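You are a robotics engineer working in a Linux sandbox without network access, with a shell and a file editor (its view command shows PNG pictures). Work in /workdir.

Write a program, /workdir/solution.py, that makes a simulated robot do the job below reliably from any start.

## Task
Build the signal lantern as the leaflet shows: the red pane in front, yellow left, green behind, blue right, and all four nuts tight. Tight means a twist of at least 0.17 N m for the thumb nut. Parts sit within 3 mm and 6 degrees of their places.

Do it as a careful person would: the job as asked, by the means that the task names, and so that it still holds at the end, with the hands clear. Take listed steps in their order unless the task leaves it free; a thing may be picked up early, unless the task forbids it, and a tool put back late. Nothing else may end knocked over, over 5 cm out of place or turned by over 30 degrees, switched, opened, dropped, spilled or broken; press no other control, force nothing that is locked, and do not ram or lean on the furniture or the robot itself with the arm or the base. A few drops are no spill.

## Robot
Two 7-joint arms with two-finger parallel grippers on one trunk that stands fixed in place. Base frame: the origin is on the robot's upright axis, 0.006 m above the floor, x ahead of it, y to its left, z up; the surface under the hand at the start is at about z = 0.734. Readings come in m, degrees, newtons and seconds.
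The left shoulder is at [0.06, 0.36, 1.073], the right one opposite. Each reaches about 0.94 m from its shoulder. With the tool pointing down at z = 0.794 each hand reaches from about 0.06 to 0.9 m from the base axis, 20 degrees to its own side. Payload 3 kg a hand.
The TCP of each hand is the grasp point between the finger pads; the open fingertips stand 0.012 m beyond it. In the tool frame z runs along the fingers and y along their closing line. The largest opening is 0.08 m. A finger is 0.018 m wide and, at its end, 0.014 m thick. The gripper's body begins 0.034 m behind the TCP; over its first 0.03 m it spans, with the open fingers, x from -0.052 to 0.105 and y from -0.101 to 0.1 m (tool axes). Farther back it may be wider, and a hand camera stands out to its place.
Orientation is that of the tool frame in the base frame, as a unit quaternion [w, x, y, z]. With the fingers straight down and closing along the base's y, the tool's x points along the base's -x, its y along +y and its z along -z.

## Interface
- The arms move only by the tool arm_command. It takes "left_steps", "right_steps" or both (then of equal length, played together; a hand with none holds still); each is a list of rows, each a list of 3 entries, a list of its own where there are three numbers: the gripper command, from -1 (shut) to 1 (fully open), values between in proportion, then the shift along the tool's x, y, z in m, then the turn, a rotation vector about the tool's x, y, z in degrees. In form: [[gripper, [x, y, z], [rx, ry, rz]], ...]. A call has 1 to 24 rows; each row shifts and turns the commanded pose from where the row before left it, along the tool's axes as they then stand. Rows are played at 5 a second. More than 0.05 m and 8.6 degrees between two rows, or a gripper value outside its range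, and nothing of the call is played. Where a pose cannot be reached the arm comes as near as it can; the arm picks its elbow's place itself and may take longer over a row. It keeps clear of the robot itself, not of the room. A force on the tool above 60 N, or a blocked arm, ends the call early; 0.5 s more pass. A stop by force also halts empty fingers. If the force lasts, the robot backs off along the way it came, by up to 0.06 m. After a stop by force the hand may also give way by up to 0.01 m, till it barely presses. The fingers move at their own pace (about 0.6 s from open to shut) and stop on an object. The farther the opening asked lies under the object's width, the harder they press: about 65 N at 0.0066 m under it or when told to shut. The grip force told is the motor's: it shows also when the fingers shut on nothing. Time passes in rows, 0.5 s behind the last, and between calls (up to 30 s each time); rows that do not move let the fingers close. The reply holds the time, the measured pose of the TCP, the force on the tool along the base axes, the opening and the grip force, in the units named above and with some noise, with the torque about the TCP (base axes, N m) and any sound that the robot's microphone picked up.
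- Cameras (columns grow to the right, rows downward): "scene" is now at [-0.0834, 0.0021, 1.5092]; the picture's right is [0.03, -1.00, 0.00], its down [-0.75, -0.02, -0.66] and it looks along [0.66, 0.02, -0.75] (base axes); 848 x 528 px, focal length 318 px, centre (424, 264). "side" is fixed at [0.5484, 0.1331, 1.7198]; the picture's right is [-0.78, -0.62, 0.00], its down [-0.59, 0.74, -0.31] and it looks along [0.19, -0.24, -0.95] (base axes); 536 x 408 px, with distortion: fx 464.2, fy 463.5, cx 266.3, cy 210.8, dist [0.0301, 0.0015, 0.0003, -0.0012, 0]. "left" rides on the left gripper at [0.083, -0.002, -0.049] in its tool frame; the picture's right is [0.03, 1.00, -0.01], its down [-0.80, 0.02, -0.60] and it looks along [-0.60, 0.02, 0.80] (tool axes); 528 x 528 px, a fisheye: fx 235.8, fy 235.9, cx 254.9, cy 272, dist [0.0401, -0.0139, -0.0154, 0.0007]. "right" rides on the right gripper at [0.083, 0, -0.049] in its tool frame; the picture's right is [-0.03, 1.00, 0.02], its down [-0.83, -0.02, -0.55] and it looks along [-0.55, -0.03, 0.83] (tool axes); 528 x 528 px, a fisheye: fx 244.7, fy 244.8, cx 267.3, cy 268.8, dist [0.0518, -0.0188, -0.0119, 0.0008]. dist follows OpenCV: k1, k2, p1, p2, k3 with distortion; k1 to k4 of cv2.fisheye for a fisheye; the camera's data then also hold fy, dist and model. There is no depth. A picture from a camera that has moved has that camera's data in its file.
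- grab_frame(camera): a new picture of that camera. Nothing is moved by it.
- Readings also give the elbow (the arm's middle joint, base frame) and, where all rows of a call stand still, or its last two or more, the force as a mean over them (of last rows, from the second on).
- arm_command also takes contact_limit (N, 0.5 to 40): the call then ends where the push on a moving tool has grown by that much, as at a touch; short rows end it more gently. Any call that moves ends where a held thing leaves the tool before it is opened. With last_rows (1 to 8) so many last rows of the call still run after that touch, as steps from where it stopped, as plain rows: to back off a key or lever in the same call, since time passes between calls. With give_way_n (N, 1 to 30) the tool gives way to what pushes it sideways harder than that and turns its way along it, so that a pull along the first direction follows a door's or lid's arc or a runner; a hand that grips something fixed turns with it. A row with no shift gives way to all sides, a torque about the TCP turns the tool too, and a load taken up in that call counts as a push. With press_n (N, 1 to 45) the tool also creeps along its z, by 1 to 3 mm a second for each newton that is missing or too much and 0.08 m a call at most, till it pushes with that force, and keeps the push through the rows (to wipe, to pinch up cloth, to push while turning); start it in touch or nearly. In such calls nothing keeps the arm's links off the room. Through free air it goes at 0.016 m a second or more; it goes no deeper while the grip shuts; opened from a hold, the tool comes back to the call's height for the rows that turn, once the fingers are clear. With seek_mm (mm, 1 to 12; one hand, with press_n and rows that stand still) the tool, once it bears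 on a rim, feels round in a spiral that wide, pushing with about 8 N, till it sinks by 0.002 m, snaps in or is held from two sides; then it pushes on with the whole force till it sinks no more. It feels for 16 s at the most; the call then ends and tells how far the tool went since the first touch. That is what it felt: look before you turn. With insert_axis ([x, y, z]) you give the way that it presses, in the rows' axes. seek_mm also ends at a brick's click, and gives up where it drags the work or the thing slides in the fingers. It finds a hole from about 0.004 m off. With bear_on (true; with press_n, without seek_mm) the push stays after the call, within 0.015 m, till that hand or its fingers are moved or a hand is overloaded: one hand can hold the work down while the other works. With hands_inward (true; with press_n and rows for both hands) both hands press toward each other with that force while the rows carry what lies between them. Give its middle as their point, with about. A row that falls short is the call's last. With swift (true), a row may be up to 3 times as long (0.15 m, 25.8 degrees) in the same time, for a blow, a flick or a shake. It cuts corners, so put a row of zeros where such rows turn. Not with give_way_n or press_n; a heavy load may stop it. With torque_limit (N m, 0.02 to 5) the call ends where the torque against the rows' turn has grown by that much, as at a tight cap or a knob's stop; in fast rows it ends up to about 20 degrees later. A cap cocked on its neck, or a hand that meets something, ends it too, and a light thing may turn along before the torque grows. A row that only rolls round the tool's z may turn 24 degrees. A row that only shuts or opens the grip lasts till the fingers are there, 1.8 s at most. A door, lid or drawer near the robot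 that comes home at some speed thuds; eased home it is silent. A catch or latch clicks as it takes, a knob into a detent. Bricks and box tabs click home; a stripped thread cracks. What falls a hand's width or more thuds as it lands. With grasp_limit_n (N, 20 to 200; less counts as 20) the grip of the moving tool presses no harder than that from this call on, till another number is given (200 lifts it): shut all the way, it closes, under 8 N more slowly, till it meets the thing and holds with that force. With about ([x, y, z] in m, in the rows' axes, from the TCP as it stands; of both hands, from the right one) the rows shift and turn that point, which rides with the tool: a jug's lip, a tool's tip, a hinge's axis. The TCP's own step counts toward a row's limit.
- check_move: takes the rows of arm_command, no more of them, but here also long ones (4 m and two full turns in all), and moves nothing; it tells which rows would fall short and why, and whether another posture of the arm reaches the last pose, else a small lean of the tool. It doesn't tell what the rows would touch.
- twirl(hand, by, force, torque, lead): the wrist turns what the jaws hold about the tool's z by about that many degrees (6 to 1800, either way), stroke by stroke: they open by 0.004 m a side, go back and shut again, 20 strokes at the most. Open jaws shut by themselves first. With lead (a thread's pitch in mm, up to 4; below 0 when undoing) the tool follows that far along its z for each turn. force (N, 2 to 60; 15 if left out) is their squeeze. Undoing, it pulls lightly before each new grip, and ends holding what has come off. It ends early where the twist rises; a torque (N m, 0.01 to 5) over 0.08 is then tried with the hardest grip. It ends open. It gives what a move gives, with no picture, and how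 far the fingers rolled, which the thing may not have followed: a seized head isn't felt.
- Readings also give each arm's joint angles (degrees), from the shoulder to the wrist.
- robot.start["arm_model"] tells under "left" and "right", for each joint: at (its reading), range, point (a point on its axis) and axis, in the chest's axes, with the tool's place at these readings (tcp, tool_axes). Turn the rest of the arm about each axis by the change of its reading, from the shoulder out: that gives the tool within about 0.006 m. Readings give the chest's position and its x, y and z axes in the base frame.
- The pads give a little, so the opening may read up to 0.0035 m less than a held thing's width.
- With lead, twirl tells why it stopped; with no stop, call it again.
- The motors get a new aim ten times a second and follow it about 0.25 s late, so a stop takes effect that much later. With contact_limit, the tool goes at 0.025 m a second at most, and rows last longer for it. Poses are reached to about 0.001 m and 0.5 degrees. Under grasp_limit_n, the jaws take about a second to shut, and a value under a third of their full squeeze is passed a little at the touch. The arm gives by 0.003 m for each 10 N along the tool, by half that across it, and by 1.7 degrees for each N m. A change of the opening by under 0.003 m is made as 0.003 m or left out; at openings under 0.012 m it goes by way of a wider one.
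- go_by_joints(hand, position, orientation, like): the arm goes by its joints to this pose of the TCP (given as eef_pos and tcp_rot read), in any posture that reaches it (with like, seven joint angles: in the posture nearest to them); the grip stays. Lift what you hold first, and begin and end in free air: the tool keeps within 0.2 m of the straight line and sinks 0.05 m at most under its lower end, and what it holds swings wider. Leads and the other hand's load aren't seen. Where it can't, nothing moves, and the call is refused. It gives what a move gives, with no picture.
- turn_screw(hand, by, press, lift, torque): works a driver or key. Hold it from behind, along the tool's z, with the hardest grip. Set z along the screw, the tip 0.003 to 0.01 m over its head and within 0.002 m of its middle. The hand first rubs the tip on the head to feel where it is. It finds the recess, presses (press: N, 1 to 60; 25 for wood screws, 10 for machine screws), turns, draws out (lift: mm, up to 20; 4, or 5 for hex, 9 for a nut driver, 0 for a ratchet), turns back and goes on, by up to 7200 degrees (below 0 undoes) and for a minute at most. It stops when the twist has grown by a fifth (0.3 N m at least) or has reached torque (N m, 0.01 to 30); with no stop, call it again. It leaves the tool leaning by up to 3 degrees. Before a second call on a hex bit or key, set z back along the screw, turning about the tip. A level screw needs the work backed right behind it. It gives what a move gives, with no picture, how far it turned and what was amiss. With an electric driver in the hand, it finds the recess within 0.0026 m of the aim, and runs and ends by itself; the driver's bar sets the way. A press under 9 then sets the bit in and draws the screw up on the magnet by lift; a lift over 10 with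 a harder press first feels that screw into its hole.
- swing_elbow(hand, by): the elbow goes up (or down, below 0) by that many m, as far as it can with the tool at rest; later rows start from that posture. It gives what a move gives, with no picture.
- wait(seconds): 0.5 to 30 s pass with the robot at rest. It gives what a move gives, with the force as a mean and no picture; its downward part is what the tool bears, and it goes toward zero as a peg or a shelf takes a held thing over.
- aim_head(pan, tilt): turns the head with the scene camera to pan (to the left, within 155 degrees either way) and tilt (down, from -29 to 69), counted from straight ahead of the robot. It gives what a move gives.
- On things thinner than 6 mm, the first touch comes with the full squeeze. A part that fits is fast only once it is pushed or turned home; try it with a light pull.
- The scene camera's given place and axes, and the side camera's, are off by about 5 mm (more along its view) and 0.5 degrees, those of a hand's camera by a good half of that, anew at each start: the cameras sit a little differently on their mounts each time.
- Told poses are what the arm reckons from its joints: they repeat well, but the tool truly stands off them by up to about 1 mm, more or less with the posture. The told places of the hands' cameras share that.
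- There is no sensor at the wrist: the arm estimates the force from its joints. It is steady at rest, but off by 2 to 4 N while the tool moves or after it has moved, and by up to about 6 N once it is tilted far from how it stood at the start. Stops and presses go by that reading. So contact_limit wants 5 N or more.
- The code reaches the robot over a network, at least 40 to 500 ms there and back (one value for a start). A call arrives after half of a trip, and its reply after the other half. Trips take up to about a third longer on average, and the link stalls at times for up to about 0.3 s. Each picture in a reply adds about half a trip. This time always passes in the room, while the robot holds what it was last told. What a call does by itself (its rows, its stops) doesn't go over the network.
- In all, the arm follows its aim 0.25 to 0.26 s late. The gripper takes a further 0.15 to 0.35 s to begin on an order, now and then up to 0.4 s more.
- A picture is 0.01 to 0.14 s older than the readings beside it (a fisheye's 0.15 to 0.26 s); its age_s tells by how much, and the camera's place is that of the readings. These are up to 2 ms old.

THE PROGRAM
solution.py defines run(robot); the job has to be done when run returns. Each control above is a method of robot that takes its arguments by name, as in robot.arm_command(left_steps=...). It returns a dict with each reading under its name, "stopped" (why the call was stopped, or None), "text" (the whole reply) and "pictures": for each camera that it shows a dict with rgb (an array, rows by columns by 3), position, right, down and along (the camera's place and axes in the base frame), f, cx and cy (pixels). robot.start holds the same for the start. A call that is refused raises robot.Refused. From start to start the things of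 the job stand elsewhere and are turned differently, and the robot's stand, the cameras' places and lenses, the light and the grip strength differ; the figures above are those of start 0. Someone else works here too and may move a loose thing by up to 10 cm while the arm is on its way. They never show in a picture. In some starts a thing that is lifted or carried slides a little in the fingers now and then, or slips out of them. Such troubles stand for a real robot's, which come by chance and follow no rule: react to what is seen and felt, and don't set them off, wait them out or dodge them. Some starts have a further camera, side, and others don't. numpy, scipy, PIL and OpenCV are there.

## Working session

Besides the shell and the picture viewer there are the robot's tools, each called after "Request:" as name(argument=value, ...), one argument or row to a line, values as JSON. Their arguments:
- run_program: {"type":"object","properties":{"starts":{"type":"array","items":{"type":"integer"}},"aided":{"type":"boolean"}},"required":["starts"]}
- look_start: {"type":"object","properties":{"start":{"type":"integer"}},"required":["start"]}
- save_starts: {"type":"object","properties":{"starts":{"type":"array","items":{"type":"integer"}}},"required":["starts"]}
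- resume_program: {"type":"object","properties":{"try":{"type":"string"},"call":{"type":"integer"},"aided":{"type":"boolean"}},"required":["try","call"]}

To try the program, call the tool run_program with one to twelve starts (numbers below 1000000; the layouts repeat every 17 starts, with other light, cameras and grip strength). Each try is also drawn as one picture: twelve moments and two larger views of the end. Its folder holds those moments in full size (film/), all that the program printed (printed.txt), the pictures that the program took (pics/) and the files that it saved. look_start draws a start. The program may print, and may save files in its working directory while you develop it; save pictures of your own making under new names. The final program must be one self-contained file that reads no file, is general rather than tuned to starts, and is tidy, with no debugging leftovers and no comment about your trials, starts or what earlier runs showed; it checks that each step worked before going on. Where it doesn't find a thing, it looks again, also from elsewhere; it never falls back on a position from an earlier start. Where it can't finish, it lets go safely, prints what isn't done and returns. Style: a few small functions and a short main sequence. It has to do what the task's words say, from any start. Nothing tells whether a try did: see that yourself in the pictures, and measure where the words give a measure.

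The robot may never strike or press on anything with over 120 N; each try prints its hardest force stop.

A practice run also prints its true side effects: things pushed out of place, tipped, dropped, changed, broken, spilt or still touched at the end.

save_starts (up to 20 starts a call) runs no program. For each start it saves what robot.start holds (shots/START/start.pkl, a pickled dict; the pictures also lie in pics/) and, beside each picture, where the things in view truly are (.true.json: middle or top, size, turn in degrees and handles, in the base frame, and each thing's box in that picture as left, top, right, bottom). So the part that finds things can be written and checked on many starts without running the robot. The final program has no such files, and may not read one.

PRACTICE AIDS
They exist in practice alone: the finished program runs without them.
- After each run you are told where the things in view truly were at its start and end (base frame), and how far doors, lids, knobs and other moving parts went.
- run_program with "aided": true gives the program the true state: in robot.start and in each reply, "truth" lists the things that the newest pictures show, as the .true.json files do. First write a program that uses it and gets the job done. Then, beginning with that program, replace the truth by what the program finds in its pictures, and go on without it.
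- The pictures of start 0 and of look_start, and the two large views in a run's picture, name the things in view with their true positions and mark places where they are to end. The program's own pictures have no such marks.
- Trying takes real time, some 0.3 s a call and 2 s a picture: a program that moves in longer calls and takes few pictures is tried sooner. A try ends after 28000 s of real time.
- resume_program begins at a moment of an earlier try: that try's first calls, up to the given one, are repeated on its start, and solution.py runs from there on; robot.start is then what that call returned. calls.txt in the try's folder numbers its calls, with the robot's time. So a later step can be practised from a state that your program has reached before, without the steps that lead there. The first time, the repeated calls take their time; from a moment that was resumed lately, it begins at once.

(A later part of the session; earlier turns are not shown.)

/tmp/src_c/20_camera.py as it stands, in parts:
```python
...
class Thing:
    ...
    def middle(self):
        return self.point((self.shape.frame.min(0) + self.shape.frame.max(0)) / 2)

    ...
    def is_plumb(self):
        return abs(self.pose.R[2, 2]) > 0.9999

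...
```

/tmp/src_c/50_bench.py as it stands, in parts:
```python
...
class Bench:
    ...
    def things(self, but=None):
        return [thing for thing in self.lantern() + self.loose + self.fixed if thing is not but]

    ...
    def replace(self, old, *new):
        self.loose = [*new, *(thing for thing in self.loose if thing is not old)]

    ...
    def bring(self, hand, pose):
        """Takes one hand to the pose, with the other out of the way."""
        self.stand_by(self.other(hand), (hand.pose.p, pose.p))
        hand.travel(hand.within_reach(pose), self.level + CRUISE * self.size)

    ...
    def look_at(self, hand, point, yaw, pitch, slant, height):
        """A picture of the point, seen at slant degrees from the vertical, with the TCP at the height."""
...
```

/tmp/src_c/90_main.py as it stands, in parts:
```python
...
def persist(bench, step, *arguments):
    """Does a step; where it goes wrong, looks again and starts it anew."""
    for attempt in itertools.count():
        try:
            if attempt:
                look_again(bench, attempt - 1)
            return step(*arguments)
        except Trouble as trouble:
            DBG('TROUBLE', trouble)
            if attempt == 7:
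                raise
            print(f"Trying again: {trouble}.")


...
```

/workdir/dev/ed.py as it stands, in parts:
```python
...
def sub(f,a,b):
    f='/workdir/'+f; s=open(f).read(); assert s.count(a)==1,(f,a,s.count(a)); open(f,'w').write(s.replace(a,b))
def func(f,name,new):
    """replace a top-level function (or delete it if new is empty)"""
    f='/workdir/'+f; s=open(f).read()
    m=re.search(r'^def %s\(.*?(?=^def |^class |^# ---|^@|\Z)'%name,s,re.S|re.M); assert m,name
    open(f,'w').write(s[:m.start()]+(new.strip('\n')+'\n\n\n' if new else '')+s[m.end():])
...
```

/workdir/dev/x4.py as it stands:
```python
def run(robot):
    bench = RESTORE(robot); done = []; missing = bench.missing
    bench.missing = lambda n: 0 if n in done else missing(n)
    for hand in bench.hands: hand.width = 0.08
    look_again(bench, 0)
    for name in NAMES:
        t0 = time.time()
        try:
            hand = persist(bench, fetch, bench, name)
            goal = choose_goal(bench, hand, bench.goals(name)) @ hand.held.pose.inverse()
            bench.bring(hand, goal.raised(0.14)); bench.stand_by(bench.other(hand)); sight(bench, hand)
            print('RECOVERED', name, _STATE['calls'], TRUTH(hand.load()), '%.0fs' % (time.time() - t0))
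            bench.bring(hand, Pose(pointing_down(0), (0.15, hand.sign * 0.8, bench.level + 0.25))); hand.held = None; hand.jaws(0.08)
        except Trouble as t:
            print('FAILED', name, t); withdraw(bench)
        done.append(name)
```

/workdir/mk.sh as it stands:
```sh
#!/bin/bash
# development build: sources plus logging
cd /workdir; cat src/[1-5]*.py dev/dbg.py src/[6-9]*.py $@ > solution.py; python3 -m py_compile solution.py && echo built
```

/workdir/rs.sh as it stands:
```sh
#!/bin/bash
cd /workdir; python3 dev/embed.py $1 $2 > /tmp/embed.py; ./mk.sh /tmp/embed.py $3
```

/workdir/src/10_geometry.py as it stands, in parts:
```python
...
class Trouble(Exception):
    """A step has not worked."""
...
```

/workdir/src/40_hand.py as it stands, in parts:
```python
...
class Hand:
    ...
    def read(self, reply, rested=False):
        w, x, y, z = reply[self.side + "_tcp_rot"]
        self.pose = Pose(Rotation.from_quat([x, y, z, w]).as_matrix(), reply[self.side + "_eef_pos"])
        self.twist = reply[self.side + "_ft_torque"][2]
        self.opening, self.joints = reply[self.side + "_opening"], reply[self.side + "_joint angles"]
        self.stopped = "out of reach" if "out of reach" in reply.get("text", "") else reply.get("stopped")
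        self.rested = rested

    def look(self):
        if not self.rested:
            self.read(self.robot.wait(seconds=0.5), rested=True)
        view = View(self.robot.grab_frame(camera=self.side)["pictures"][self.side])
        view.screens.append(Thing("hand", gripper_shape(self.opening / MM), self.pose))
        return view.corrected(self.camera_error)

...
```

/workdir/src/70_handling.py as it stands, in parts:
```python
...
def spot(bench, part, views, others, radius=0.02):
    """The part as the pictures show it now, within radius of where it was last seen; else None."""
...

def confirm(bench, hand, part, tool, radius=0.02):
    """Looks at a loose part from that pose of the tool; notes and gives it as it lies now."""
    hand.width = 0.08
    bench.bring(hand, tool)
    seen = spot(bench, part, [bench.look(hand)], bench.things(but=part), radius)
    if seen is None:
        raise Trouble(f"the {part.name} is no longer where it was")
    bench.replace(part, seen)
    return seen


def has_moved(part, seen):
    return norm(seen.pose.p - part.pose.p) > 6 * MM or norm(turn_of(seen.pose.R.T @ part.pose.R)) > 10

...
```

Request:
run_program(
  starts=[349,352,346,350],
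)

```text
start 349: the program ran to its end; ended at 2984 s after 1513 calls; force stops 0; side effects: none; picture: runs/032_start349/film.png
truly, at the start (base frame, m): lantern base middle [0.541, 0.041, 0.81], turned -112.0 degrees; lantern candle middle [0.732, 0.075, 0.77], turned -8.0 degrees; corner post middle [0.794, 0.342, 0.802], turned -78.0 degrees; corner post middle [0.799, 0.286, 0.802], turned -172.0 degrees; corner post middle [0.805, 0.23, 0.802], turned 96.0 degrees; corner post middle [0.81, 0.174, 0.802], turned -78.0 degrees; blue pane middle [0.803, -0.12, 0.801], turned 93.0 degrees; red pane middle [0.81, -0.238, 0.801], turned 93.0 degrees; green pane middle [0.749, -0.242, 0.801], turned 93.0 degrees; yellow pane middle [0.742, -0.123, 0.801], turned 93.0 degrees; lantern roof middle [0.611, -0.204, 0.78], turned 97.0 degrees; thumb nut middle [0.618, 0.224, 0.75], turned 40.0 degrees; thumb nut middle [0.602, 0.172, 0.75], turned -87.0 degrees; thumb nut middle [0.682, 0.279, 0.75], turned -2.0 degrees; thumb nut middle [0.573, 0.372, 0.75], turned -60.0 degrees; post rack middle [0.802, 0.258, 0.754], turned -84.0 degrees
truly, at the end (base frame, m): lantern base middle [0.541, 0.04, 0.81], turned -116.0 degrees; lantern candle middle [0.541, 0.04, 0.786], turned -50.0 degrees; corner post middle [0.516, 0.108, 0.812], turned -116.0 degrees; corner post middle [0.609, 0.063, 0.812], turned 154.0 degrees; corner post middle [0.564, -0.029, 0.812], turned 64.0 degrees; corner post middle [0.472, 0.015, 0.812], turned -116.0 degrees; blue pane middle [0.518, -0.007, 0.811], turned 154.0 degrees; red pane middle [0.495, 0.062, 0.811], turned 64.0 degrees; green pane middle [0.588, 0.018, 0.811], turned 64.0 degrees; yellow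 pane middle [0.563, 0.086, 0.811], turned 154.0 degrees; lantern roof middle [0.54, 0.04, 0.904], turned 64.0 degrees; thumb nut middle [0.565, -0.029, 0.876], turned -114.0 degrees; thumb nut middle [0.472, 0.016, 0.876], turned 103.0 degrees; thumb nut middle [0.609, 0.064, 0.876], turned 135.0 degrees; thumb nut middle [0.517, 0.108, 0.876], turned 130.0 degrees
Trying again: the left hand was stopped: stopped in row 17 (left hand): the held thing left the tool; the commanded pose is now the measured one.
Trying again: no grip on the post suits its place.
Trying again: the left hand was stopped: stopped in row 9 (left hand): the held thing left the tool; the commanded pose is now the measured one.
Trying again: the right hand was stopped: stopped in row 6 (right hand): the held thing left the tool; the commanded pose is now the measured one.
Trying again: the right hand was stopped: stopped in row 14 (right hand): the held thing left the tool; the commanded pose is now the measured one.
Trying again: something is in the way under the post.
Trying again: the left hand was stopped: stopped in row 4 (left hand): the held thing left the tool; the commanded pose is now the measured one.
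The lantern is built and its nuts are tight.

start 352: the program ran to its end; ended at 1977 s after 1007 calls; force stops 0; side effects: none; picture: runs/032_start352/film.png
truly, at the start (base frame, m): lantern base middle [0.699, -0.087, 0.796], turned -92.0 degrees; lantern candle middle [0.878, -0.076, 0.76], turned -19.0 degrees; corner post middle [0.836, 0.235, 0.789], turned 101.0 degrees; corner post middle [0.843, 0.185, 0.789], turned 99.0 degrees; corner post middle [0.851, 0.134, 0.789], turned 99.0 degrees; corner post middle [0.859, 0.083, 0.789], turned 99.0 degrees; blue pane middle [0.787, -0.369, 0.788], turned 87.0 degrees; red pane middle [0.793, -0.261, 0.788], turned -93.0 degrees; green pane middle [0.849, -0.264, 0.788], turned -93.0 degrees; yellow pane middle [0.843, -0.372, 0.788], turned 87.0 degrees; lantern roof middle [0.522, -0.123, 0.769], turned 131.0 degrees; thumb nut middle [0.683, 0.067, 0.741], turned -110.0 degrees; thumb nut middle [0.743, 0.073, 0.741], turned -60.0 degrees; thumb nut middle [0.767, 0.191, 0.741], turned -100.0 degrees; thumb nut middle [0.727, 0.134, 0.741], turned -48.0 degrees
truly, at the end (base frame, m): lantern base middle [0.604, -0.072, 0.796], turned -93.0 degrees; lantern candle middle [0.604, -0.072, 0.775], turned 22.0 degrees; corner post middle [0.555, -0.116, 0.798], turned 88.0 degrees; corner post middle [0.56, -0.022, 0.798], turned 88.0 degrees; corner post middle [0.653, -0.027, 0.798], turned 87.0 degrees; corner post middle [0.648, -0.121, 0.798], turned 87.0 degrees; blue pane middle [0.602, -0.118, 0.797], turned -3.0 degrees; red pane middle [0.557, -0.07, 0.797], turned -93.0 degrees; green pane middle [0.651, -0.074, 0.797], turned -93.0 degrees; yellow pane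 middle [0.607, -0.024, 0.797], turned -3.0 degrees; lantern roof middle [0.604, -0.072, 0.882], turned 87.0 degrees; thumb nut middle [0.555, -0.116, 0.857], turned -110.0 degrees; thumb nut middle [0.648, -0.12, 0.857], turned -46.0 degrees; thumb nut middle [0.653, -0.027, 0.857], turned -156.0 degrees; thumb nut middle [0.56, -0.023, 0.857], turned -38.0 degrees
Trying again: the candle is no longer where it was.
The lantern is built and its nuts are tight.

start 346: the program ran to its end; ended at 1915 s after 930 calls; force stops 0; side effects: none; picture: runs/032_start346/film.png
truly, at the start (base frame, m): lantern base middle [0.79, -0.002, 0.801], turned -97.0 degrees; lantern candle middle [0.623, 0.352, 0.761], turned -42.0 degrees; corner post middle [0.75, 0.304, 0.793], turned -61.0 degrees; corner post middle [0.779, 0.255, 0.793], turned 123.0 degrees; corner post middle [0.808, 0.207, 0.793], turned 121.0 degrees; corner post middle [0.837, 0.158, 0.793], turned 121.0 degrees; blue pane middle [0.821, -0.3, 0.792], turned -67.0 degrees; red pane middle [0.831, -0.166, 0.792], turned 113.0 degrees; green pane middle [0.877, -0.276, 0.792], turned 112.0 degrees; yellow pane middle [0.775, -0.19, 0.792], turned 114.0 degrees; lantern roof middle [0.552, -0.03, 0.771], turned 113.0 degrees; thumb nut middle [0.657, 0.121, 0.74], turned -56.0 degrees; thumb nut middle [0.652, 0.261, 0.74], turned -95.0 degrees; thumb nut middle [0.511, 0.102, 0.74], turned 71.0 degrees; thumb nut middle [0.533, 0.149, 0.74], turned -122.0 degrees; pane rack middle [0.826, -0.233, 0.746], turned -67.0 degrees
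truly, at the end (base frame, m): lantern base middle [0.634, -0.022, 0.801], turned -94.0 degrees; lantern candle middle [0.634, -0.023, 0.777], turned -90.0 degrees; corner post middle [0.586, 0.032, 0.803], turned -95.0 degrees; corner post middle [0.682, -0.077, 0.803], turned 86.0 degrees; corner post middle [0.58, -0.07, 0.803], turned 86.0 degrees; corner post middle [0.688, 0.026, 0.803], turned 88.0 degrees; blue pane middle [0.631, -0.073, 0.802], turned 176.0 degrees; red pane middle [0.582, -0.018, 0.802], turned 87.0 degrees; green pane middle [0.685, -0.025, 0.802], turned 86.0 degrees; yellow pane middle [0.638, 0.028, 0.802], turned -4.0 degrees; lantern roof middle [0.634, -0.023, 0.895], turned 87.0 degrees; thumb nut middle [0.682, -0.077, 0.868], turned 177.0 degrees; thumb nut middle [0.688, 0.026, 0.868], turned 85.0 degrees; thumb nut middle [0.586, 0.032, 0.868], turned -64.0 degrees; thumb nut middle [0.579, -0.07, 0.868], turned 88.0 degrees
The lantern is built and its nuts are tight.

start 350: the program ran to its end; ended at 1744 s after 902 calls; force stops 0; side effects: none; picture: runs/032_start350/film.png
truly, at the start (base frame, m): lantern base middle [0.576, 0.016, 0.811], turned 121.0 degrees; lantern candle middle [0.468, 0.151, 0.773], turned -34.0 degrees; corner post middle [0.7, 0.226, 0.803], turned -65.0 degrees; corner post middle [0.717, 0.175, 0.803], turned 113.0 degrees; corner post middle [0.733, 0.125, 0.803], turned 108.0 degrees; corner post middle [0.75, 0.074, 0.803], turned 108.0 degrees; blue pane middle [0.791, -0.194, 0.802], turned -88.0 degrees; red pane middle [0.849, -0.192, 0.802], turned 92.0 degrees; green pane middle [0.845, -0.08, 0.802], turned -88.0 degrees; yellow pane middle [0.787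, -0.082, 0.802], turned 92.0 degrees; lantern roof middle [0.535, -0.292, 0.783], turned -29.0 degrees; thumb nut middle [0.641, 0.167, 0.754], turned -100.0 degrees; thumb nut middle [0.689, 0.303, 0.754], turned -82.0 degrees; thumb nut middle [0.621, 0.313, 0.754], turned -52.0 degrees; thumb nut middle [0.564, 0.244, 0.754], turned -64.0 degrees; post rack middle [0.725, 0.15, 0.758], turned -72.0 degrees
truly, at the end (base frame, m): lantern base middle [0.578, 0.018, 0.811], turned 121.0 degrees; lantern candle middle [0.578, 0.018, 0.789], turned -18.0 degrees; corner post middle [0.512, 0.035, 0.813], turned -59.0 degrees; corner post middle [0.644, 0.001, 0.813], turned 120.0 degrees; corner post middle [0.561, -0.048, 0.813], turned 121.0 degrees; corner post middle [0.594, 0.084, 0.813], turned 121.0 degrees; blue pane middle [0.554, 0.059, 0.812], turned -149.0 degrees; red pane middle [0.62, 0.044, 0.812], turned 121.0 degrees; green pane middle [0.536, -0.006, 0.812], turned -59.0 degrees; yellow pane middle [0.603, -0.023, 0.812], turned 30.0 degrees; lantern roof middle [0.579, 0.018, 0.9], turned -59.0 degrees; thumb nut middle [0.511, 0.035, 0.874], turned 157.0 degrees; thumb nut middle [0.644, 0.001, 0.874], turned 90.0 degrees; thumb nut middle [0.561, -0.049, 0.874], turned 111.0 degrees; thumb nut middle [0.595, 0.084, 0.874], turned 99.0 degrees
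The lantern is built and its nuts are tight.
```

```bash
cd /workdir && for s in 349 352 346 350; do echo $s $(grep -c unwind runs/032_start$s/log.txt) $(grep -o 'hardest press[^|]*' runs/032_start$s/log.txt | tail -1); done; grep -A2 unwind runs/032_start352/log.txt | grep -v go_by | cut -c1-150 | grep -v '^--' | head -24; grep -h 'go_by' runs/032_*/log.txt | sed 's/.*j3//' | cut -c1-200 | awk '{$1=""; print}' | sort | uniq -c
```

```text
349 17
352 12
346 4
350 4
[1] unwind right [ -4.6 -13.1 -28.3 136.3  -7.5  55.4 -73.1] [ 0.45 -0.62  1.04]
[2]      -> [-32.2 -11.5  -1.5 136.4  -0.3  54.9 -78.4]
[4] unwind left [ -1.1  34.6  28.6  76.  -11.1  84.3  26.9] [0.689 0.124 1.04 ]
[5]      -> [19.1 31.5  0.4 76.5  3.8 83.3 18.7]
[13] unwind left [ -7.8 -12.6 -25.2 136.2  -6.4  55.5 -74. ] [0.45 0.62 1.04]
[14]      -> [-31.7 -11.4  -1.9 136.3  -0.3  55.2 -78.6]
[16] unwind right [ 0.5 32.6 25.6 78.1 -8.7 83.2 25.7] [ 0.684 -0.126  1.04 ]
[17]      -> [18.9 30.3  0.8 78.3  3.5 82.9 18.9]
[37] unwind right [   1.3   36.3   27.6   86.3  -23.4   59.5 -114.4] [ 0.722 -0.091  0.97 ]
[38]      -> [  23.    33.3   -0.2   86.6   -4.3   57.2 -124.9]
[42] unwind right [ -7.1 -12.3 -25.9 136.6  -6.4  54.7 -73.7] [ 0.45  -0.62   1.035]
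[43]      -> [-31.8 -11.   -1.9 136.6  -0.3  54.4 -78.5]
[49] unwind left [ 19.9  57.9  35.5  47.6 -29.8 103.3   0.6] [ 0.634 -0.041  0.972]
[50]      -> [35.9 52.8  0.2 49.6 -3.5 99.1 -8.9]
[112] unwind right [ -61.3   -0.2   54.2  136.4   46.7   52.5 -119.3] [ 0.554 -0.342  0.975]
[113]      -> [ -61.3   -0.4   54.   136.3   46.6   52.8 -119.3]
[125] unwind right [-10.6  37.1  42.   78.3 -18.6  84.3  31.2] [ 0.684 -0.126  1.035]
[126]      -> [19.2 30.4  0.3 78.8  4.1 82.3 18.5]
[524] unwind right [  19.7   -0.2  -27.   136.7   46.8   52.1 -119.9] [ 0.553 -0.342  0.974]
[525]      -> [  19.8   -0.3  -27.   136.7   46.7   52.  -119.7]
[697] unwind left [ -39.     0.    51.2  137.6   53.8   40.7 -109.4] [0.554 0.198 0.975]
[698]      -> [ -39.1    0.2   51.   137.3   53.    41.2 -108.6]
[770] unwind left [  0.6  33.6  30.3  90.5 -18.7  61.2 -38.9] [0.683 0.067 0.972]
[771]      -> [ 25.9  29.8  -0.9  91.2   0.6  59.  -50.2]
     37 
```

```bash
cd /workdir && grep -E 'TROUBLE|\] (take|set down|spot|route|plan|cand) ' runs/032_start349/log.txt | awk -F'[][]' '$2>90 && $2<900' | cut -c1-190 | head -120
```

```text
[93] plan post 1.2 0 -> 0 0.016
[93] plan post 1.2 0 -> 0 0.016
[93] plan post 1.2 0 -> 0 0.016
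[93] plan post 1.2 0 -> 0 0.016
[93] take post left -18 0.0 0.0339 lean 0.0 0.0
[97] spot post [0.973] [-0.053  0.879  0.   ] 
[131] plan post 1.2 0 -> 0 0.016
[131] plan post 1.3 0 -> 0 0.016
[131] plan post 1.2 0 -> 0 0.016
[131] take post left -29 0.0 0.0508 lean 0.0 0.0
[135] spot post [0.968] [-0.025  0.729  0.   ] 
[169] plan post 1.3 0 -> 0 0.016
[169] plan post 1.3 0 -> 0 0.016
[169] take post left -32 0.0 0.0728 lean 0.0 0.0
[173] spot post [0.889] [0.218 0.599 0.   ] 
[201] plan post 1.3 0 -> 0 0.016
[201] take post left -35 0.0 0.064 lean 0.0 0.0
[205] spot post [0.941] [-0.048  0.45   0.   ] 
[214] TROUBLE the left hand was stopped: stopped in row 17 (left hand): the held thing left the tool; the commanded pose is now the measured one
[256] spot base [0.837] [ 0.363 -0.597  0.   ] 
[256] cand post 0.78 [0.598 0.121 0.764] 124 99 
[256] cand post 0.77 [0.598 0.121 0.764] -56 81 
[256] cand post 0.77 [0.598 0.121 0.764] -56 81 
[256] cand post 0.77 [0.598 0.121 0.764] -56 81 
[256] cand post 0.77 [0.598 0.121 0.764] -56 81 
[256] cand post 0.77 [0.598 0.121 0.764] -56 80 
[256] cand post 0.73 [0.598 0.12  0.764] -55 80 
[256] cand post 0.59 [0.599 0.119 0.761] -53 85 
[256] cand post 0.58 [ 0.732 -0.124  0.771] 3 90 
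[256] cand post 0.58 [ 0.732 -0.125  0.772] 3 90 
[256] cand post 0.57 [0.571 0.104 0.769] 124 98 
[256] cand post 0.56 [ 0.734 -0.15   0.771] -177 90 
[256] cand post 0.51 [0.553 0.092 0.772] 124 98 
[256] cand post 0.51 [0.631 0.143 0.757] -56 81 
[256] cand post 0.78 [0.598 0.121 0.764] 124 99 
[256] cand post 0.58 [ 0.732 -0.124  0.771] 3 90 
[256] cand post 0.58 [ 0.732 -0.125  0.772] 3 90 
[256] cand post 0.56 [ 0.734 -0.15   0.771] -177 90 
[256] cand post 0.53 [0.601 0.123 0.783] -56 55 
[256] cand post 0.53 [0.485 0.004 0.813] 60 15 
[256] cand post 0.51 [0.602 0.123 0.783] -55 55 
[256] cand post 0.51 [ 0.716 -0.122  0.82 ] -25 35 
[256] cand post 0.51 [0.6   0.123 0.783] 124 75 
[256] plan post inf 99 -> 0 0.0
[256] plan post inf 99 -> 90 0.011
[256] route [[598, 121, 109], [598, 141, 109], [598, 141, 94], [598, 141, 79], [578, 141, 79], [558, 141, 79], [558, 141, 64]] left 20.0 0 23
[260] cand post 0.76 [0.598 0.113 0.752] 124 98 
[260] spot post [0.766 0.811] [  0.821  -8.686 -11.912] 
[260] plan post inf 98 -> 0 0.0
[260] plan post inf 98 -> 90 0.011
[260] route [[599, 133, 123], [599, 133, 108], [599, 133, 93], [599, 133, 78], [579, 133, 78]] left 40.0 0 23
[265] cand post 0.79 [0.597 0.122 0.758] -57 85 
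[265] cand post 0.53 [0.581 0.108 0.786] 34 0 
[265] cand post 0.52 [0.581 0.108 0.786] 34 0 
[265] spot post [0.436 0.849] [-0.842  8.885  6.272] 
[265] plan post inf 85 -> 0 0.0
[265] plan post inf 85 -> 90 0.011
[265] route [[598, 122, 108], [598, 142, 108], [598, 142, 93], [598, 142, 78], [578, 142, 78], [558, 142, 78], [558, 142, 63]] left 20.0 0 23
[270] cand post 0.76 [0.598 0.112 0.752] 124 98 
[270] spot post [0.695 0.803] [ 0.54  -9.035 -6.198] 
[270] plan post inf 98 -> 0 0.0
[270] plan post inf 98 -> 90 0.011
[270] route [[618, 113, -13], [638, 113, -13], [658, 113, -13], [678, 113, -13], [678, 113, -28], [678, 133, -28], [678, 133, -43]] left 20.0 0 34
[274] cand post 0.78 [0.599 0.121 0.76 ] -56 83 
[274] spot post [0.267 0.928] [ 0.538  8.52  10.712] 
[274] plan post inf 80 -> 0 0.0
[274] plan post inf 80 -> 90 0.011
[274] route [[599, 121, -71], [599, 141, -71], [599, 141, -86], [599, 141, -101], [579, 141, -101], [559, 141, -101], [559, 141, -116]] left 20.0 0 23
[278] cand post 0.63 [0.598 0.107 0.747] 126 97 
[278] spot post [0.757 0.642] [-0.974 -8.345 -9.748] 
[278] plan post inf 80 -> 0 0.0
[278] plan post inf 80 -> 90 0.011
[278] route [[598, 133, -58], [598, 133, -73], [598, 133, -88], [598, 133, -103], [578, 133, -103]] left 40.0 0 23
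[283] cand post 0.8 [0.596 0.121 0.753] -57 85 
[283] cand post 0.52 [0.581 0.107 0.785] 33 0 
[283] cand post 0.52 [0.581 0.107 0.785] 33 0 
[283] spot post [0.384 0.769] [-0.487  9.026  6.048] 
[283] plan post inf 83 -> 0 0.0
[283] plan post inf 83 -> 90 0.011
[283] route [[597, 122, -72], [597, 142, -72], [597, 142, -87], [597, 142, -102], [577, 142, -102], [557, 142, -102], [557, 142, -117]] left 20.0 0 23
[288] cand post 0.7 [0.589 0.105 0.753] 126 95 
[288] cand post 0.56 [0.611 0.121 0.75 ] 125 96 
[288] spot post [0.59  0.747] [ -8.456 -16.476  -6.616] 
[288] plan post inf 95 -> 0 0.0
[288] plan post inf 95 -> 90 0.011
[288] route [[609, 105, -26], [629, 105, -26], [649, 105, -26], [669, 105, -26], [669, 105, -11], [669, 125, -11], [669, 125, 4]] left 20.0 0 35
[292] cand post 0.66 [0.598 0.114 0.752] 125 96 
[292] spot post [0.661 0.689] [ 7.324  8.389 -0.987] 
[292] plan post inf 96 -> 0 0.0
[292] plan post inf 96 -> 90 0.011
[292] route [[596, 134, 62], [576, 134, 62], [556, 134, 62], [556, 154, 62], [536, 154, 62], [516, 154, 62], [516, 174, 62]] left 20.0 0 19
[296] cand post 0.61 [0.595 0.118 0.762] 125 99 
[296] spot post [0.631 0.74 ] [ 1.712  6.748 10.226] 
[296] plan post inf 99 -> 0 0.0
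[296] plan post inf 99 -> 90 0.011
[296] route [[598, 140, 75], [578, 140, 75], [558, 140, 75], [558, 140, 60], [558, 160, 60], [538, 160, 60], [518, 160, 60]] left 20.0 0 20
[300] cand post 0.68 [0.598 0.114 0.751] 126 95 
[300] spot post [0.601 0.72 ] [ -0.069  -7.041 -10.396] 
[300] plan post inf 95 -> 0 0.0
[300] plan post inf 95 -> 90 0.011
[300] route [[598, 133, 75], [578, 133, 75], [558, 133, 75], [558, 153, 75], [538, 153, 75], [518, 153, 75], [518, 173, 75]] left 20.0 0 18
[304] cand post 0.66 [0.597 0.119 0.762] 125 100 
[304] cand post 0.54 [0.602 0.121 0.752] -55 92 
[304] spot post [0.637 0.719] [-0.336  6.605 10.668] 
[304] plan post inf 100 -> 0 0.0
[304] plan post inf 100 -> 90 0.011
[304] route [[598, 140, 72], [578, 140, 72], [558, 140, 72], [538, 140, 72], [538, 160, 72], [518, 160, 72], [518, 180, 72]] left 20.0 0 18
[308] cand post 0.65 [0.598 0.113 0.751] 126 95 
[308] spot post [0.637 0.704] [  0.236  -7.017 -11.324] 
[308] plan post inf 95 -> 0 0.0
[308] plan post inf 95 -> 90 0.011
[308] route [[598, 133, 69], [578, 133, 69], [558, 133, 69], [558, 153, 69], [538, 153, 69], [518, 153, 69], [518, 173, 69]] left 20.0 0 18
[312] cand post 0.61 [0.598 0.118 0.754] 125 92 
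[312] spot post [0.638 0.67 ] [ 0.128  7.1   12.064] 
[312] plan post inf 100 -> 0 0.0
[312] plan post inf 100 -> 90 0.011
[312] route [[598, 140, 73], [578, 140, 73], [558, 140, 73], [538, 140, 73], [538, 160, 73], [518, 160, 73], [518, 180, 73]] left 20.0 0 18
[316] cand post 0.67 [0.598 0.114 0.751] 126 96 
[316] spot post [0.603 0.713] [ -0.189  -6.649 -11.3  ] 
[316] TROUBLE no grip on the post suits its place
```

```bash
cd /workdir && grep -E 'TROUBLE|\] (take|set down|spot|route|plan|slide) ' runs/032_start349/log.txt | awk -F'[][]' '$2>316 && $2<860' | cut -c1-170 | head -90; grep -B8 'something is in the way' runs/032_start349/log.txt | cut -c1-250
```

```text
[359] spot base [0.868] [-0.108 -0.008 -0.   ] 
[359] plan post inf 80 -> 0 0.0
[359] plan post inf 80 -> 90 0.011
[359] route [[600, 120, -69], [600, 140, -69], [600, 140, -84], [600, 140, -99], [580, 140, -99], [580, 140, -114], [560, 140, -114]] left 20.0 0 23
[363] spot post [0.759] [-2.388 -4.135  0.   ] 
[372] spot post [0.367 0.774] [-7.663 -7.499 -6.244] 
[372] plan post inf 88 -> 0 0.0
[372] plan post inf 88 -> 90 0.011
[372] route [[557, 133, -114], [557, 153, -114], [537, 153, -114], [517, 153, -114], [517, 173, -114], [517, 193, -114], [517, 193, -99]] left 20.0 0 18
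[376] spot post [0.722 0.712] [ 0.172 -1.678  0.   ] 
[384] spot post [0.396 0.752] [-7.795  2.924 -9.487] 
[384] plan post inf 89 -> 0 0.0
[384] plan post inf 89 -> 90 0.011
[384] route [[517, 208, -83], [517, 228, -83], [517, 248, -83], [497, 248, -83], [497, 268, -83], [477, 268, -83], [477, 288, -83]] left 0.0 0 15
[388] spot post [0.702 0.698] [1.836 0.532 0.   ] 
[396] spot post [0.305 0.756] [  2.408 -13.246  -2.292] 
[396] plan post inf 88 -> 0 0.0
[396] plan post 1.2 88 -> 90 0.011
[396] take post left 64 11.165 0.3106 lean 0.0 -0.0089
[400] spot post [0.877] [1.124 0.445 0.   ] 
[411] TROUBLE the left hand was stopped: stopped in row 9 (left hand): the held thing left the tool; the commanded pose is now the measured one
[453] spot base [0.839] [-0.034  0.197  0.   ] 
[459] plan post inf 90 -> 0 0.0
[465] plan post 1.9 90 -> 90 0.011
[465] take post left 26 26.0 0.3435 lean 180.0 0.0081
[469] spot post [0.96] [-0.336  0.672  0.   ] 
[484] set down post [-0.298  0.298  1.069] 26.0
[515] plan post 2.1 90 -> 0 0.0
[515] take post right -92 42.0 0.2832 lean 180.0 -0.0067
[521] spot post [0.964] [-1.229  0.247  0.   ] 
[534] TROUBLE the right hand was stopped: stopped in row 6 (right hand): the held thing left the tool; the commanded pose is now the measured one
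[578] spot base [0.873] [ 0.017 -0.036 -0.   ] 
[593] plan post 1.8 90 -> 0 0.0
[593] take post right -50 42.0 0.1841 lean 0.0 -0.0067
[599] spot post [0.87] [0.488 2.534 0.   ] 
[614] TROUBLE the right hand was stopped: stopped in row 14 (right hand): the held thing left the tool; the commanded pose is now the measured one
[656] spot base [0.88] [-0.074 -0.04  -0.   ] 
[670] plan post 1.9 90 -> 0 0.0
[670] take post left 84 42.0 0.1194 lean 180.0 -0.0067
[675] spot post [0.812] [ 0.672 -1.307  0.   ] 
[687] set down post [-2.571  0.571 20.568] 48.0
[687] TROUBLE something is in the way under the post
[727] spot base [0.671] [-0.105 -0.043  0.   ] 
[731] set down post [ 0.07  1.37 -0.13] 42.0
[749] plan post 1.8 90 -> 0 0.0
[749] take post left -71 42.0 0.4105 lean 0.0 -0.0067
[754] spot post [0.991] [-0.308  1.342  0.   ] 
[772] set down post [ 0.029  0.971 -0.332] 48.0
[775] plan post 1.2 0 -> 0 0.016
[775] take post right 33 0.0 0.0686 lean 0.0 0.0
[781] spot post [0.932] [0.324 0.119 0.   ] 
[797] slide 0.9443 0.9443 [-0.374  0.036 -0.512] [ 0.224 -0.168  0.074]
[801] slide 0.9479 0.9479 [-0.005 -0.058 -0.024] [-0.065 -0.132  0.063]
[814] plan yellow 0.5 0 -> 0 0.016
[814] take yellow right 29 0.0 0.084 lean 0.0 0.0
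[818] spot yellow [0.906] [-1.133 -0.062  0.   ] 
[833] slide 0.7411 0.7411 [-0.132  0.154  8.365] [-0.07   0.073  0.066]
[837] slide 0.8071 0.8071 [ 1.226 -0.348 -0.196] [-0.021  0.364 -0.137]
[855] plan green 0.1 0 -> 0 0.016
[855] take green right 40 0.0 0.1039 lean 0.0 0.0
[859] spot green [0.951] [-3.479  0.31   0.   ] 
[670] plan post 1.9 90 -> 0 0.0
[670] take post left 84 42.0 0.1194 lean 180.0 -0.0067
[675] spot post [0.812] [ 0.672 -1.307  0.   ] 
[680]    . arm_command left {'contact_limit': 8} p [606.2 308.1 760.8] F [1.5 0.1 2.7] T [ 0.09 -0.06 -0.02] w 0.038 0.2 j3 -8.0 
[681]    . arm_command left {'grasp_limit_n': 40} p [606.2 308.1 760.8] F [1.5 0.2 2.9] T [ 0.04  0.01 -0.03] w 0.0224 42.8 j3 -8.0 
[683]    . arm_command left {'contact_limit': 40} p [606.8 308.3 788.9] F [ 2.4  0.6 -2.5] T [-0.19  0.25 -0.13] w 0.0224 43.1 j3 -8.3 
[687]    . arm_command left {'contact_limit': 8} p [452.7 265.3 857.5] F [ 2.3  1.1 -0.7] T [-0.28  0.33 -0.31] w 0.0224 42.8 j3 -109.5 left hand out of reach, approached as far as the arm can: row 10 (row 10: joint 6 at its end (1 is at the shoulder
[687] set down post [-2.571  0.571 20.568] 48.0
[687] TROUBLE something is in the way under the post
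```

View /workdir/runs/032_start349/film.png

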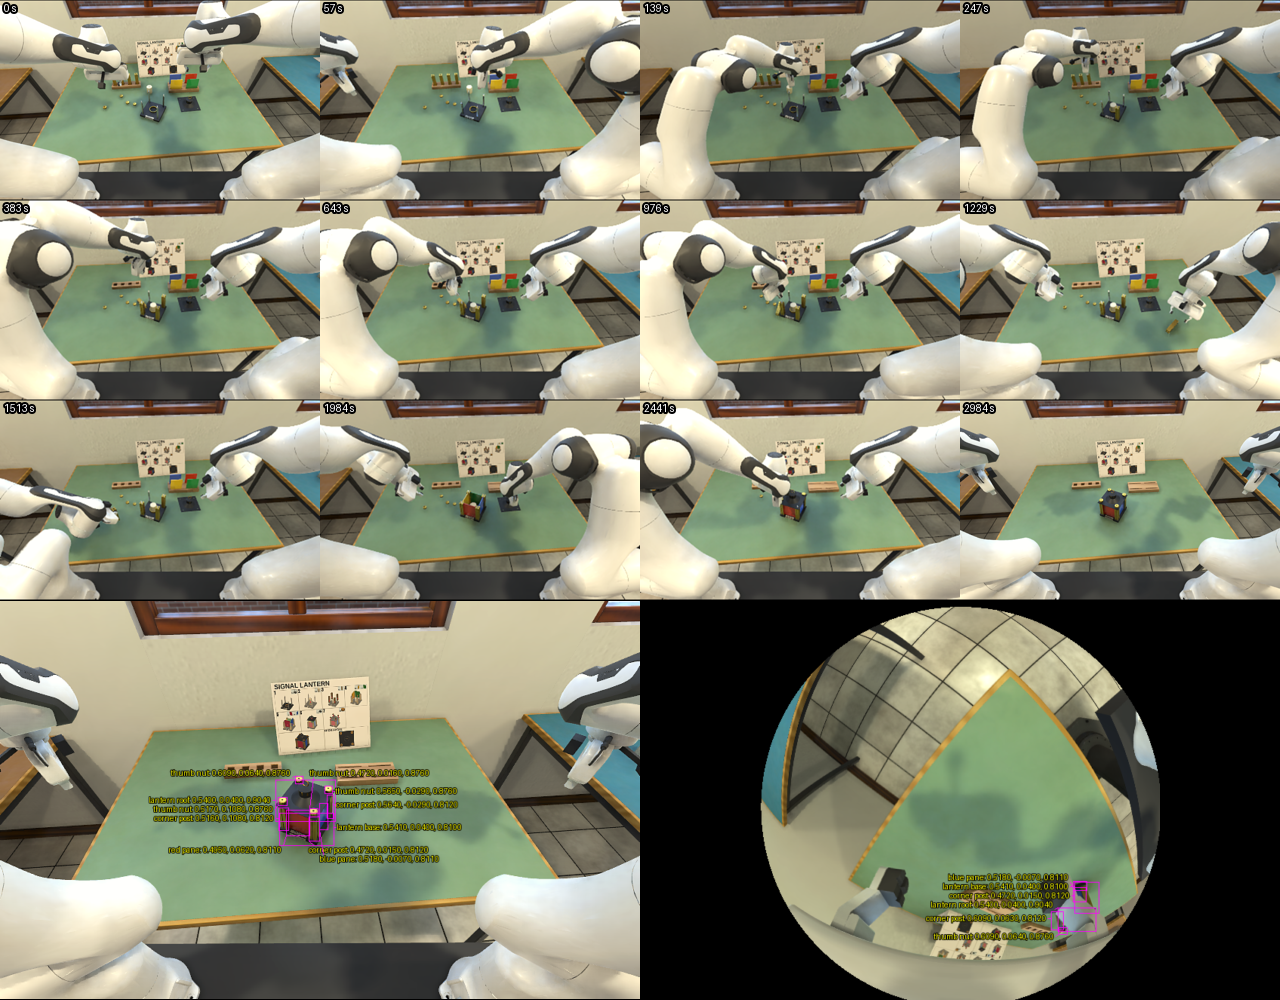

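```bash
cd /workdir && cat > /tmp/e4.py <<'EOF'
exec(open('/workdir/dev/ed.py').read())
func('src/70_handling.py','confirm','''
def confirm(bench, hand, part, tool, radius=0.02):
    """Notes and gives a loose part as it shows from that pose of the tool and, if it has fallen, from two sides."""
    hand.width = 0.08
    sides = () if part.is_plumb() else (0, 110)
    views = [bench.look_at(hand, part.middle(), -hand.sign * yaw, -15, 18, 0.24) for yaw in sides]
    bench.bring(hand, tool)
    seen = spot(bench, part, [*views, bench.look(hand)], bench.things(but=part), radius)
    if seen is None:
        raise Trouble(f"the {part.name} is no longer where it was")
    bench.replace(part, seen)
    return seen
''')
sub('src/90_main.py','attempt == 7','attempt == 9')
EOF
python3 /tmp/e4.py && cat dev/embed.py | head -30 && (echo "NAMES=['post']"; cat dev/x4.py) > /tmp/x4p.py && ./rs.sh 032_start349 256 /tmp/x4p.py
```

```text
import sys,pickle,base64,glob
run,call=sys.argv[1],int(sys.argv[2])
f=max(f for f in glob.glob(f'/workdir/runs/{run}/v*.pkl') if int(f[-8:-4])<=call)
r=pickle.load(open(f,'rb'))
for k in ('pic','png','truth'): r.pop(k)
print('_REC=%r'%base64.b64encode(pickle.dumps(r)))
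print('''
def RESTORE(robot):
    import base64
    r=pickle.loads(base64.b64decode(_REC)); s=r['size']; robot=_Spy(robot)
    mk=lambda n,p:Thing(n.strip(),KINDS[n.strip()].shape,Pose(*p),s)
    b=Bench.__new__(Bench); b.level,b.size=r['level'],s; b.base=r['base'] and mk('base',r['base'])
    b.loose,b.fitted=([mk(*x) for x in r[k]] for k in ('loose','fitted')); b.fixed=[Thing('leaflet',Shape(),Pose(*p)) for p,_ in r['fixed']]; b.fixed[0].shape.boxes=r['fixed'][0][1]; b.tight=[]; b.checked=len(b.fitted)
    b.rim=ConvexHull(r['rim']); b.hands=[]
    b.__dict__.update(r.get('more',{}))
    now=robot.wait(seconds=0.5)
    for side,h in zip(('left','right'),r['hands']):
        H=Hand.__new__(Hand); H.robot,H.side,H.sign=robot,side,1 if side=='left' else -1
        H.shoulder=np.array([.06,.36*H.sign,1.073]); H.read(now); H.aim=H.pose; H.width=h['width']
        H.camera_error=Pose(*h['error']); H.camera=h['camera']; H.held=h['held'] and mk(*h['held']); b.hands.append(H)
    _STATE['bench']=b
    return b
''')
built
```

Request:
resume_program(
  try="032_start349",
  call=256,
  aided=true,
)

```text
start 349: the program crashed; ended at 496 s after 40 calls; force stops 0; side effects: none; picture: runs/033_start349/film.png
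truly, at the start (base frame, m): lantern base middle [0.541, 0.041, 0.81], turned -112.0 degrees; lantern candle middle [0.732, 0.075, 0.77], turned -8.0 degrees; corner post middle [0.794, 0.342, 0.802], turned -78.0 degrees; corner post middle [0.799, 0.286, 0.802], turned -172.0 degrees; corner post middle [0.805, 0.23, 0.802], turned 96.0 degrees; corner post middle [0.81, 0.174, 0.802], turned -78.0 degrees; blue pane middle [0.803, -0.12, 0.801], turned 93.0 degrees; red pane middle [0.81, -0.238, 0.801], turned 93.0 degrees; green pane middle [0.749, -0.242, 0.801], turned 93.0 degrees; yellow pane middle [0.742, -0.123, 0.801], turned 93.0 degrees; lantern roof middle [0.611, -0.204, 0.78], turned 97.0 degrees; thumb nut middle [0.618, 0.224, 0.75], turned 40.0 degrees; thumb nut middle [0.602, 0.172, 0.75], turned -87.0 degrees; thumb nut middle [0.682, 0.279, 0.75], turned -2.0 degrees; thumb nut middle [0.573, 0.372, 0.75], turned -60.0 degrees; post rack middle [0.802, 0.258, 0.754], turned -84.0 degrees
truly, at the end (base frame, m): lantern base middle [0.54, 0.04, 0.81], turned -112.0 degrees; lantern candle middle [0.541, 0.04, 0.786], turned -46.0 degrees; corner post middle [0.511, 0.106, 0.812], turned -112.0 degrees; corner post middle [0.598, 0.12, 0.764], turned -112.0 degrees; corner post middle [0.569, -0.026, 0.812], turned 68.0 degrees; corner post middle [0.474, 0.011, 0.812], turned -112.0 degrees; blue pane middle [0.803, -0.12, 0.801], turned 93.0 degrees; red pane middle [0.81, -0.238, 0.801], turned 93.0 degrees; green pane middle [0.749, -0.242, 0.801], turned 93.0 degrees; yellow pane middle [0.742, -0.123, 0.801], turned 93.0 degrees; lantern roof middle [0.611, -0.204, 0.78], turned 97.0 degrees; thumb nut middle [0.618, 0.224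, 0.75], turned 40.0 degrees; thumb nut middle [0.602, 0.172, 0.75], turned -87.0 degrees; thumb nut middle [0.682, 0.279, 0.75], turned -2.0 degrees; thumb nut middle [0.573, 0.372, 0.75], turned -60.0 degrees; pane rack middle [0.776, -0.181, 0.755], turned -87.0 degrees
Traceback (most recent call last):
  File "solution.py", line 1853, in run
    hand = persist(bench, fetch, bench, name)
  File "solution.py", line 1781, in persist
    return step(*arguments)
  File "solution.py", line 1509, in fetch
    plan = min((plan_move(bench, part) for part in parts), default=Plan())
  File "solution.py", line 1509, in <genexpr>
    plan = min((plan_move(bench, part) for part in parts), default=Plan())
                ~~~~~~~~~^^^^^^^^^^^^^
  File "solution.py", line 1184, in plan_move
    plan = plan_grip(bench, part, free_spots(bench, part), options)
  File "solution.py", line 1159, in plan_grip
    taking, twin = easiest(bench, hand, part, lean @ grip, ends, 0.03)
                   ~~~~~~~^^^^^^^^^^^^^^^^^^^^^^^^^^^^^^^^^^^^^^^^^^^^
  File "solution.py", line 1138, in easiest
    options = [(strain(hand, twin @ grip, rise), twin) for pose in poses for twin in twins(pose, KINDS[part.name].same)]
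                ~~~~~~^^^^^^^^^^^^^^^^^^^^^^^^^
  File "solution.py", line 1121, in strain
    failures = sum(norm(pose.p - tool.p) < 0.02 and norm(turn_of(pose.R.T @ tool.R)) < 30 for pose in hand.blocked)
                                                                                                      ^^^^^^^^^^^^
AttributeError: 'Hand' object has no attribute 'blocked'
```

```bash
cd /workdir && sed -i "s/H.aim=H.pose; H.width=h\['width'\]/H.aim=H.pose; H.width=h['width']; H.blocked=[]/" dev/embed.py && ./rs.sh 032_start349 256 /tmp/x4p.py
```

```text
built
```

Request:
resume_program(
  try="032_start349",
  call=256,
  aided=true,
)

```text
start 349: the program ran to its end; ended at 1130 s after 327 calls; force stops 0; side effects: lantern post1 on the floor; picture: runs/034_start349/film.png
truly, at the start (base frame, m): lantern base middle [0.541, 0.041, 0.81], turned -112.0 degrees; lantern candle middle [0.732, 0.075, 0.77], turned -8.0 degrees; corner post middle [0.794, 0.342, 0.802], turned -78.0 degrees; corner post middle [0.799, 0.286, 0.802], turned -172.0 degrees; corner post middle [0.805, 0.23, 0.802], turned 96.0 degrees; corner post middle [0.81, 0.174, 0.802], turned -78.0 degrees; blue pane middle [0.803, -0.12, 0.801], turned 93.0 degrees; red pane middle [0.81, -0.238, 0.801], turned 93.0 degrees; green pane middle [0.749, -0.242, 0.801], turned 93.0 degrees; yellow pane middle [0.742, -0.123, 0.801], turned 93.0 degrees; lantern roof middle [0.611, -0.204, 0.78], turned 97.0 degrees; thumb nut middle [0.618, 0.224, 0.75], turned 40.0 degrees; thumb nut middle [0.602, 0.172, 0.75], turned -87.0 degrees; thumb nut middle [0.682, 0.279, 0.75], turned -2.0 degrees; thumb nut middle [0.573, 0.372, 0.75], turned -60.0 degrees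; post rack middle [0.802, 0.258, 0.754], turned -84.0 degrees
truly, at the end (base frame, m): lantern base middle [0.54, 0.04, 0.81], turned -112.0 degrees; lantern candle middle [0.541, 0.04, 0.786], turned -46.0 degrees; corner post middle [0.511, 0.106, 0.812], turned -112.0 degrees; corner post middle [0.098, -0.771, 0.036], turned -153.0 degrees; corner post middle [0.569, -0.026, 0.812], turned 68.0 degrees; corner post middle [0.474, 0.011, 0.812], turned -112.0 degrees; blue pane middle [0.803, -0.12, 0.801], turned 93.0 degrees; red pane middle [0.81, -0.238, 0.801], turned 93.0 degrees; green pane middle [0.749, -0.242, 0.801], turned 93.0 degrees; yellow pane middle [0.742, -0.123, 0.801], turned 93.0 degrees; lantern roof middle [0.611, -0.204, 0.78], turned 97.0 degrees; thumb nut middle [0.618, 0.224, 0.75], turned 40.0 degrees; thumb nut middle [0.602, 0.174, 0.75], turned -88.0 degrees; thumb nut middle [0.682, 0.279, 0.75], turned -2.0 degrees; thumb nut middle [0.573, 0.372, 0.75], turned -60.0 degrees; post rack middle [0.802, 0.258, 0.754], turned -84.0 degrees
Trying again: the post is not in the left hand.
RECOVERED post 324 vs truth [-0.1 -0.4  1. ] yaw 68.3/-112.0 tilt 0.2/0 1190s
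```

```bash
cd /workdir && grep -E 'TROUBLE|\] (take|set down|spot|route|plan|slide) ' runs/034_start349/log.txt | cut -c1-190 | head -70; grep -B7 'not in the left' runs/034_start349/log.txt | cut -c1-280
```

```text
[43] spot base [0.838] [ 0.223 -0.473  0.   ] vs truth [0.7 0.  0.7] yaw -111.6/-112.0 tilt 0.0/0
[43] plan post inf 81 -> 0 0.0
[43] plan post inf 81 -> 90 0.011
[43] route [[598, 121, -71], [598, 141, -71], [598, 141, -86], [598, 141, -101], [578, 141, -101], [558, 141, -101], [558, 141, -116]] left 20.0 0 23
[55] spot post [0.74  0.791] [ 1.351 -1.399  0.669] vs truth [ 1.2 -0.   0.2] yaw -54.0/-112.0 tilt 79.1/80
[55] plan post inf 79 -> 0 0.0
[55] plan post inf 79 -> 90 0.011
[55] route [[599, 120, -69], [599, 140, -69], [599, 140, -84], [599, 140, -99], [579, 140, -99], [579, 140, -114], [559, 140, -114]] left 20.0 0 23
[67] spot post [0.793 0.793] [-0.232 -0.335 -1.484] vs truth [ 1.  -0.4 -1.3] yaw -54.1/-112.0 tilt 79.4/80
[85] spot post [0.552 0.794] [-2.039  1.508  0.   ] vs truth [-0.5  0.5  0.8] yaw 79.5/79.0 tilt 90.0/90
[85] plan post inf 90 -> 0 0.0
[85] plan post inf 90 -> 90 0.011
[85] route [[561, 140, 65], [541, 140, 65], [541, 160, 65], [521, 160, 65], [521, 180, 65], [521, 200, 65], [521, 200, 80]] left 20.0 0 19
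[98] spot post [0.765 0.765] [-0.239 -0.221  0.   ] vs truth [-0.8  0.3  0.8] yaw 79.4/79.0 tilt 90.0/90
[115] spot post [0.423 0.803] [-3.379 -2.571  0.   ] vs truth [-0.9  0.6  0.8] yaw 94.7/94.0 tilt 90.0/90
[131] plan post 2.2 90 -> 0 0.0
[131] take post left -109 42.0 0.3941 lean 180.0 -0.0067
[144] spot post [0.711 0.711] [-0.031  0.605  0.   ] vs truth [-0.9  1.2  0.8] yaw -85.5/94.0 tilt 90.0/90
[160] plan post 2.2 90 -> 0 0.0
[160] take post left -109 42.0 0.3944 lean 0.0 -0.0067
[174] spot post [0.771 0.776] [0.179 0.436 0.   ] vs truth [-0.7  1.7  0.8] yaw 94.3/94.0 tilt 90.0/90
[190] plan post 2.3 90 -> 0 0.0
[190] take post left -110 42.0 0.3944 lean 180.0 -0.0067
[204] spot post [0.743 0.744] [ 1.272 -0.079  0.   ] vs truth [0.6 1.6 0.8] yaw 94.2/94.0 tilt 90.0/90
[213] TROUBLE the post is not in the left hand
[258] spot base [0.884] [ 0.032 -0.001  0.   ] vs truth [0.7 0.  0.7] yaw -111.6/-112.0 tilt 0.0/0
[274] plan post 2.3 90 -> 0 0.0
[274] take post left -111 42.0 0.3927 lean 0.0 -0.0067
[286] spot post [0.819] [-0.871  1.09   0.   ] vs truth [-1.1  1.2  0.8] yaw -87.2/93.0 tilt 90.0/90
[299] set down post [-0.871  0.571  0.268] 48.0
[302] plan post 1.2 0 -> 0 0.016
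[302] take post right 33 0.0 0.0686 lean 0.0 0.0
[309] spot post [0.973] [ 0.058 -0.712  0.   ] vs truth [0.1 0.3 0.4] yaw -45.1/-45.0 tilt 0.0/0
[324] slide 0.9585 0.9585 [-0.041 -0.242 -0.21 ] [ 0.018 -0.144  0.071]
[201]    . go_by_joints left {'hand': 'left', 'position': [0.48184993352620187, 0.19763152199839037, 1.0029981924631746], 'orientation': [-0.013498755294533305, 0.9329178973389977, 0.035165459804765965, 0.3581136284293035], 'like': [27.329082592884834, 0.0, 0.0, 157.2, 0.0, 3.3, 
[201]      -> [ -27.1  -25.4   43.6  160.5  -54.9   -1.6 -100.8]
[204] cand post 0.75 [0.524 0.201 0.754] 94 90 vs truth [0.5 1.6 0.8] yaw 94.2/94.0 tilt 90.0/90
[204] spot post [0.743 0.744] [ 1.272 -0.079  0.   ] vs truth [0.6 1.6 0.8] yaw 94.2/94.0 tilt 90.0/90
[210]    . arm_command left {'contact_limit': 8} p [483.5 197.9 760.8] F [1.9 0.6 1.6] T [-0.18 -0.1  -0.16] w 0.0383 0.0 j3 28.3 
[211]    . arm_command left {'grasp_limit_n': 40} p [483.4 197.8 760.8] F [1.9 0.6 1.5] T [-0.18 -0.12 -0.15] w 0.0224 42.5 j3 28.3 
[213]    . arm_command left {'contact_limit': 40} p [482.6 197.8 788.8] F [ 3.4  1.  -0.1] T [-0.17  0.22 -0.02] w 0.0 30.2 j3 29.0 stopped in row 6 (left hand): the held thing left the tool; the commanded pose is now the measured one
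[213] TROUBLE the post is not in the left hand
```

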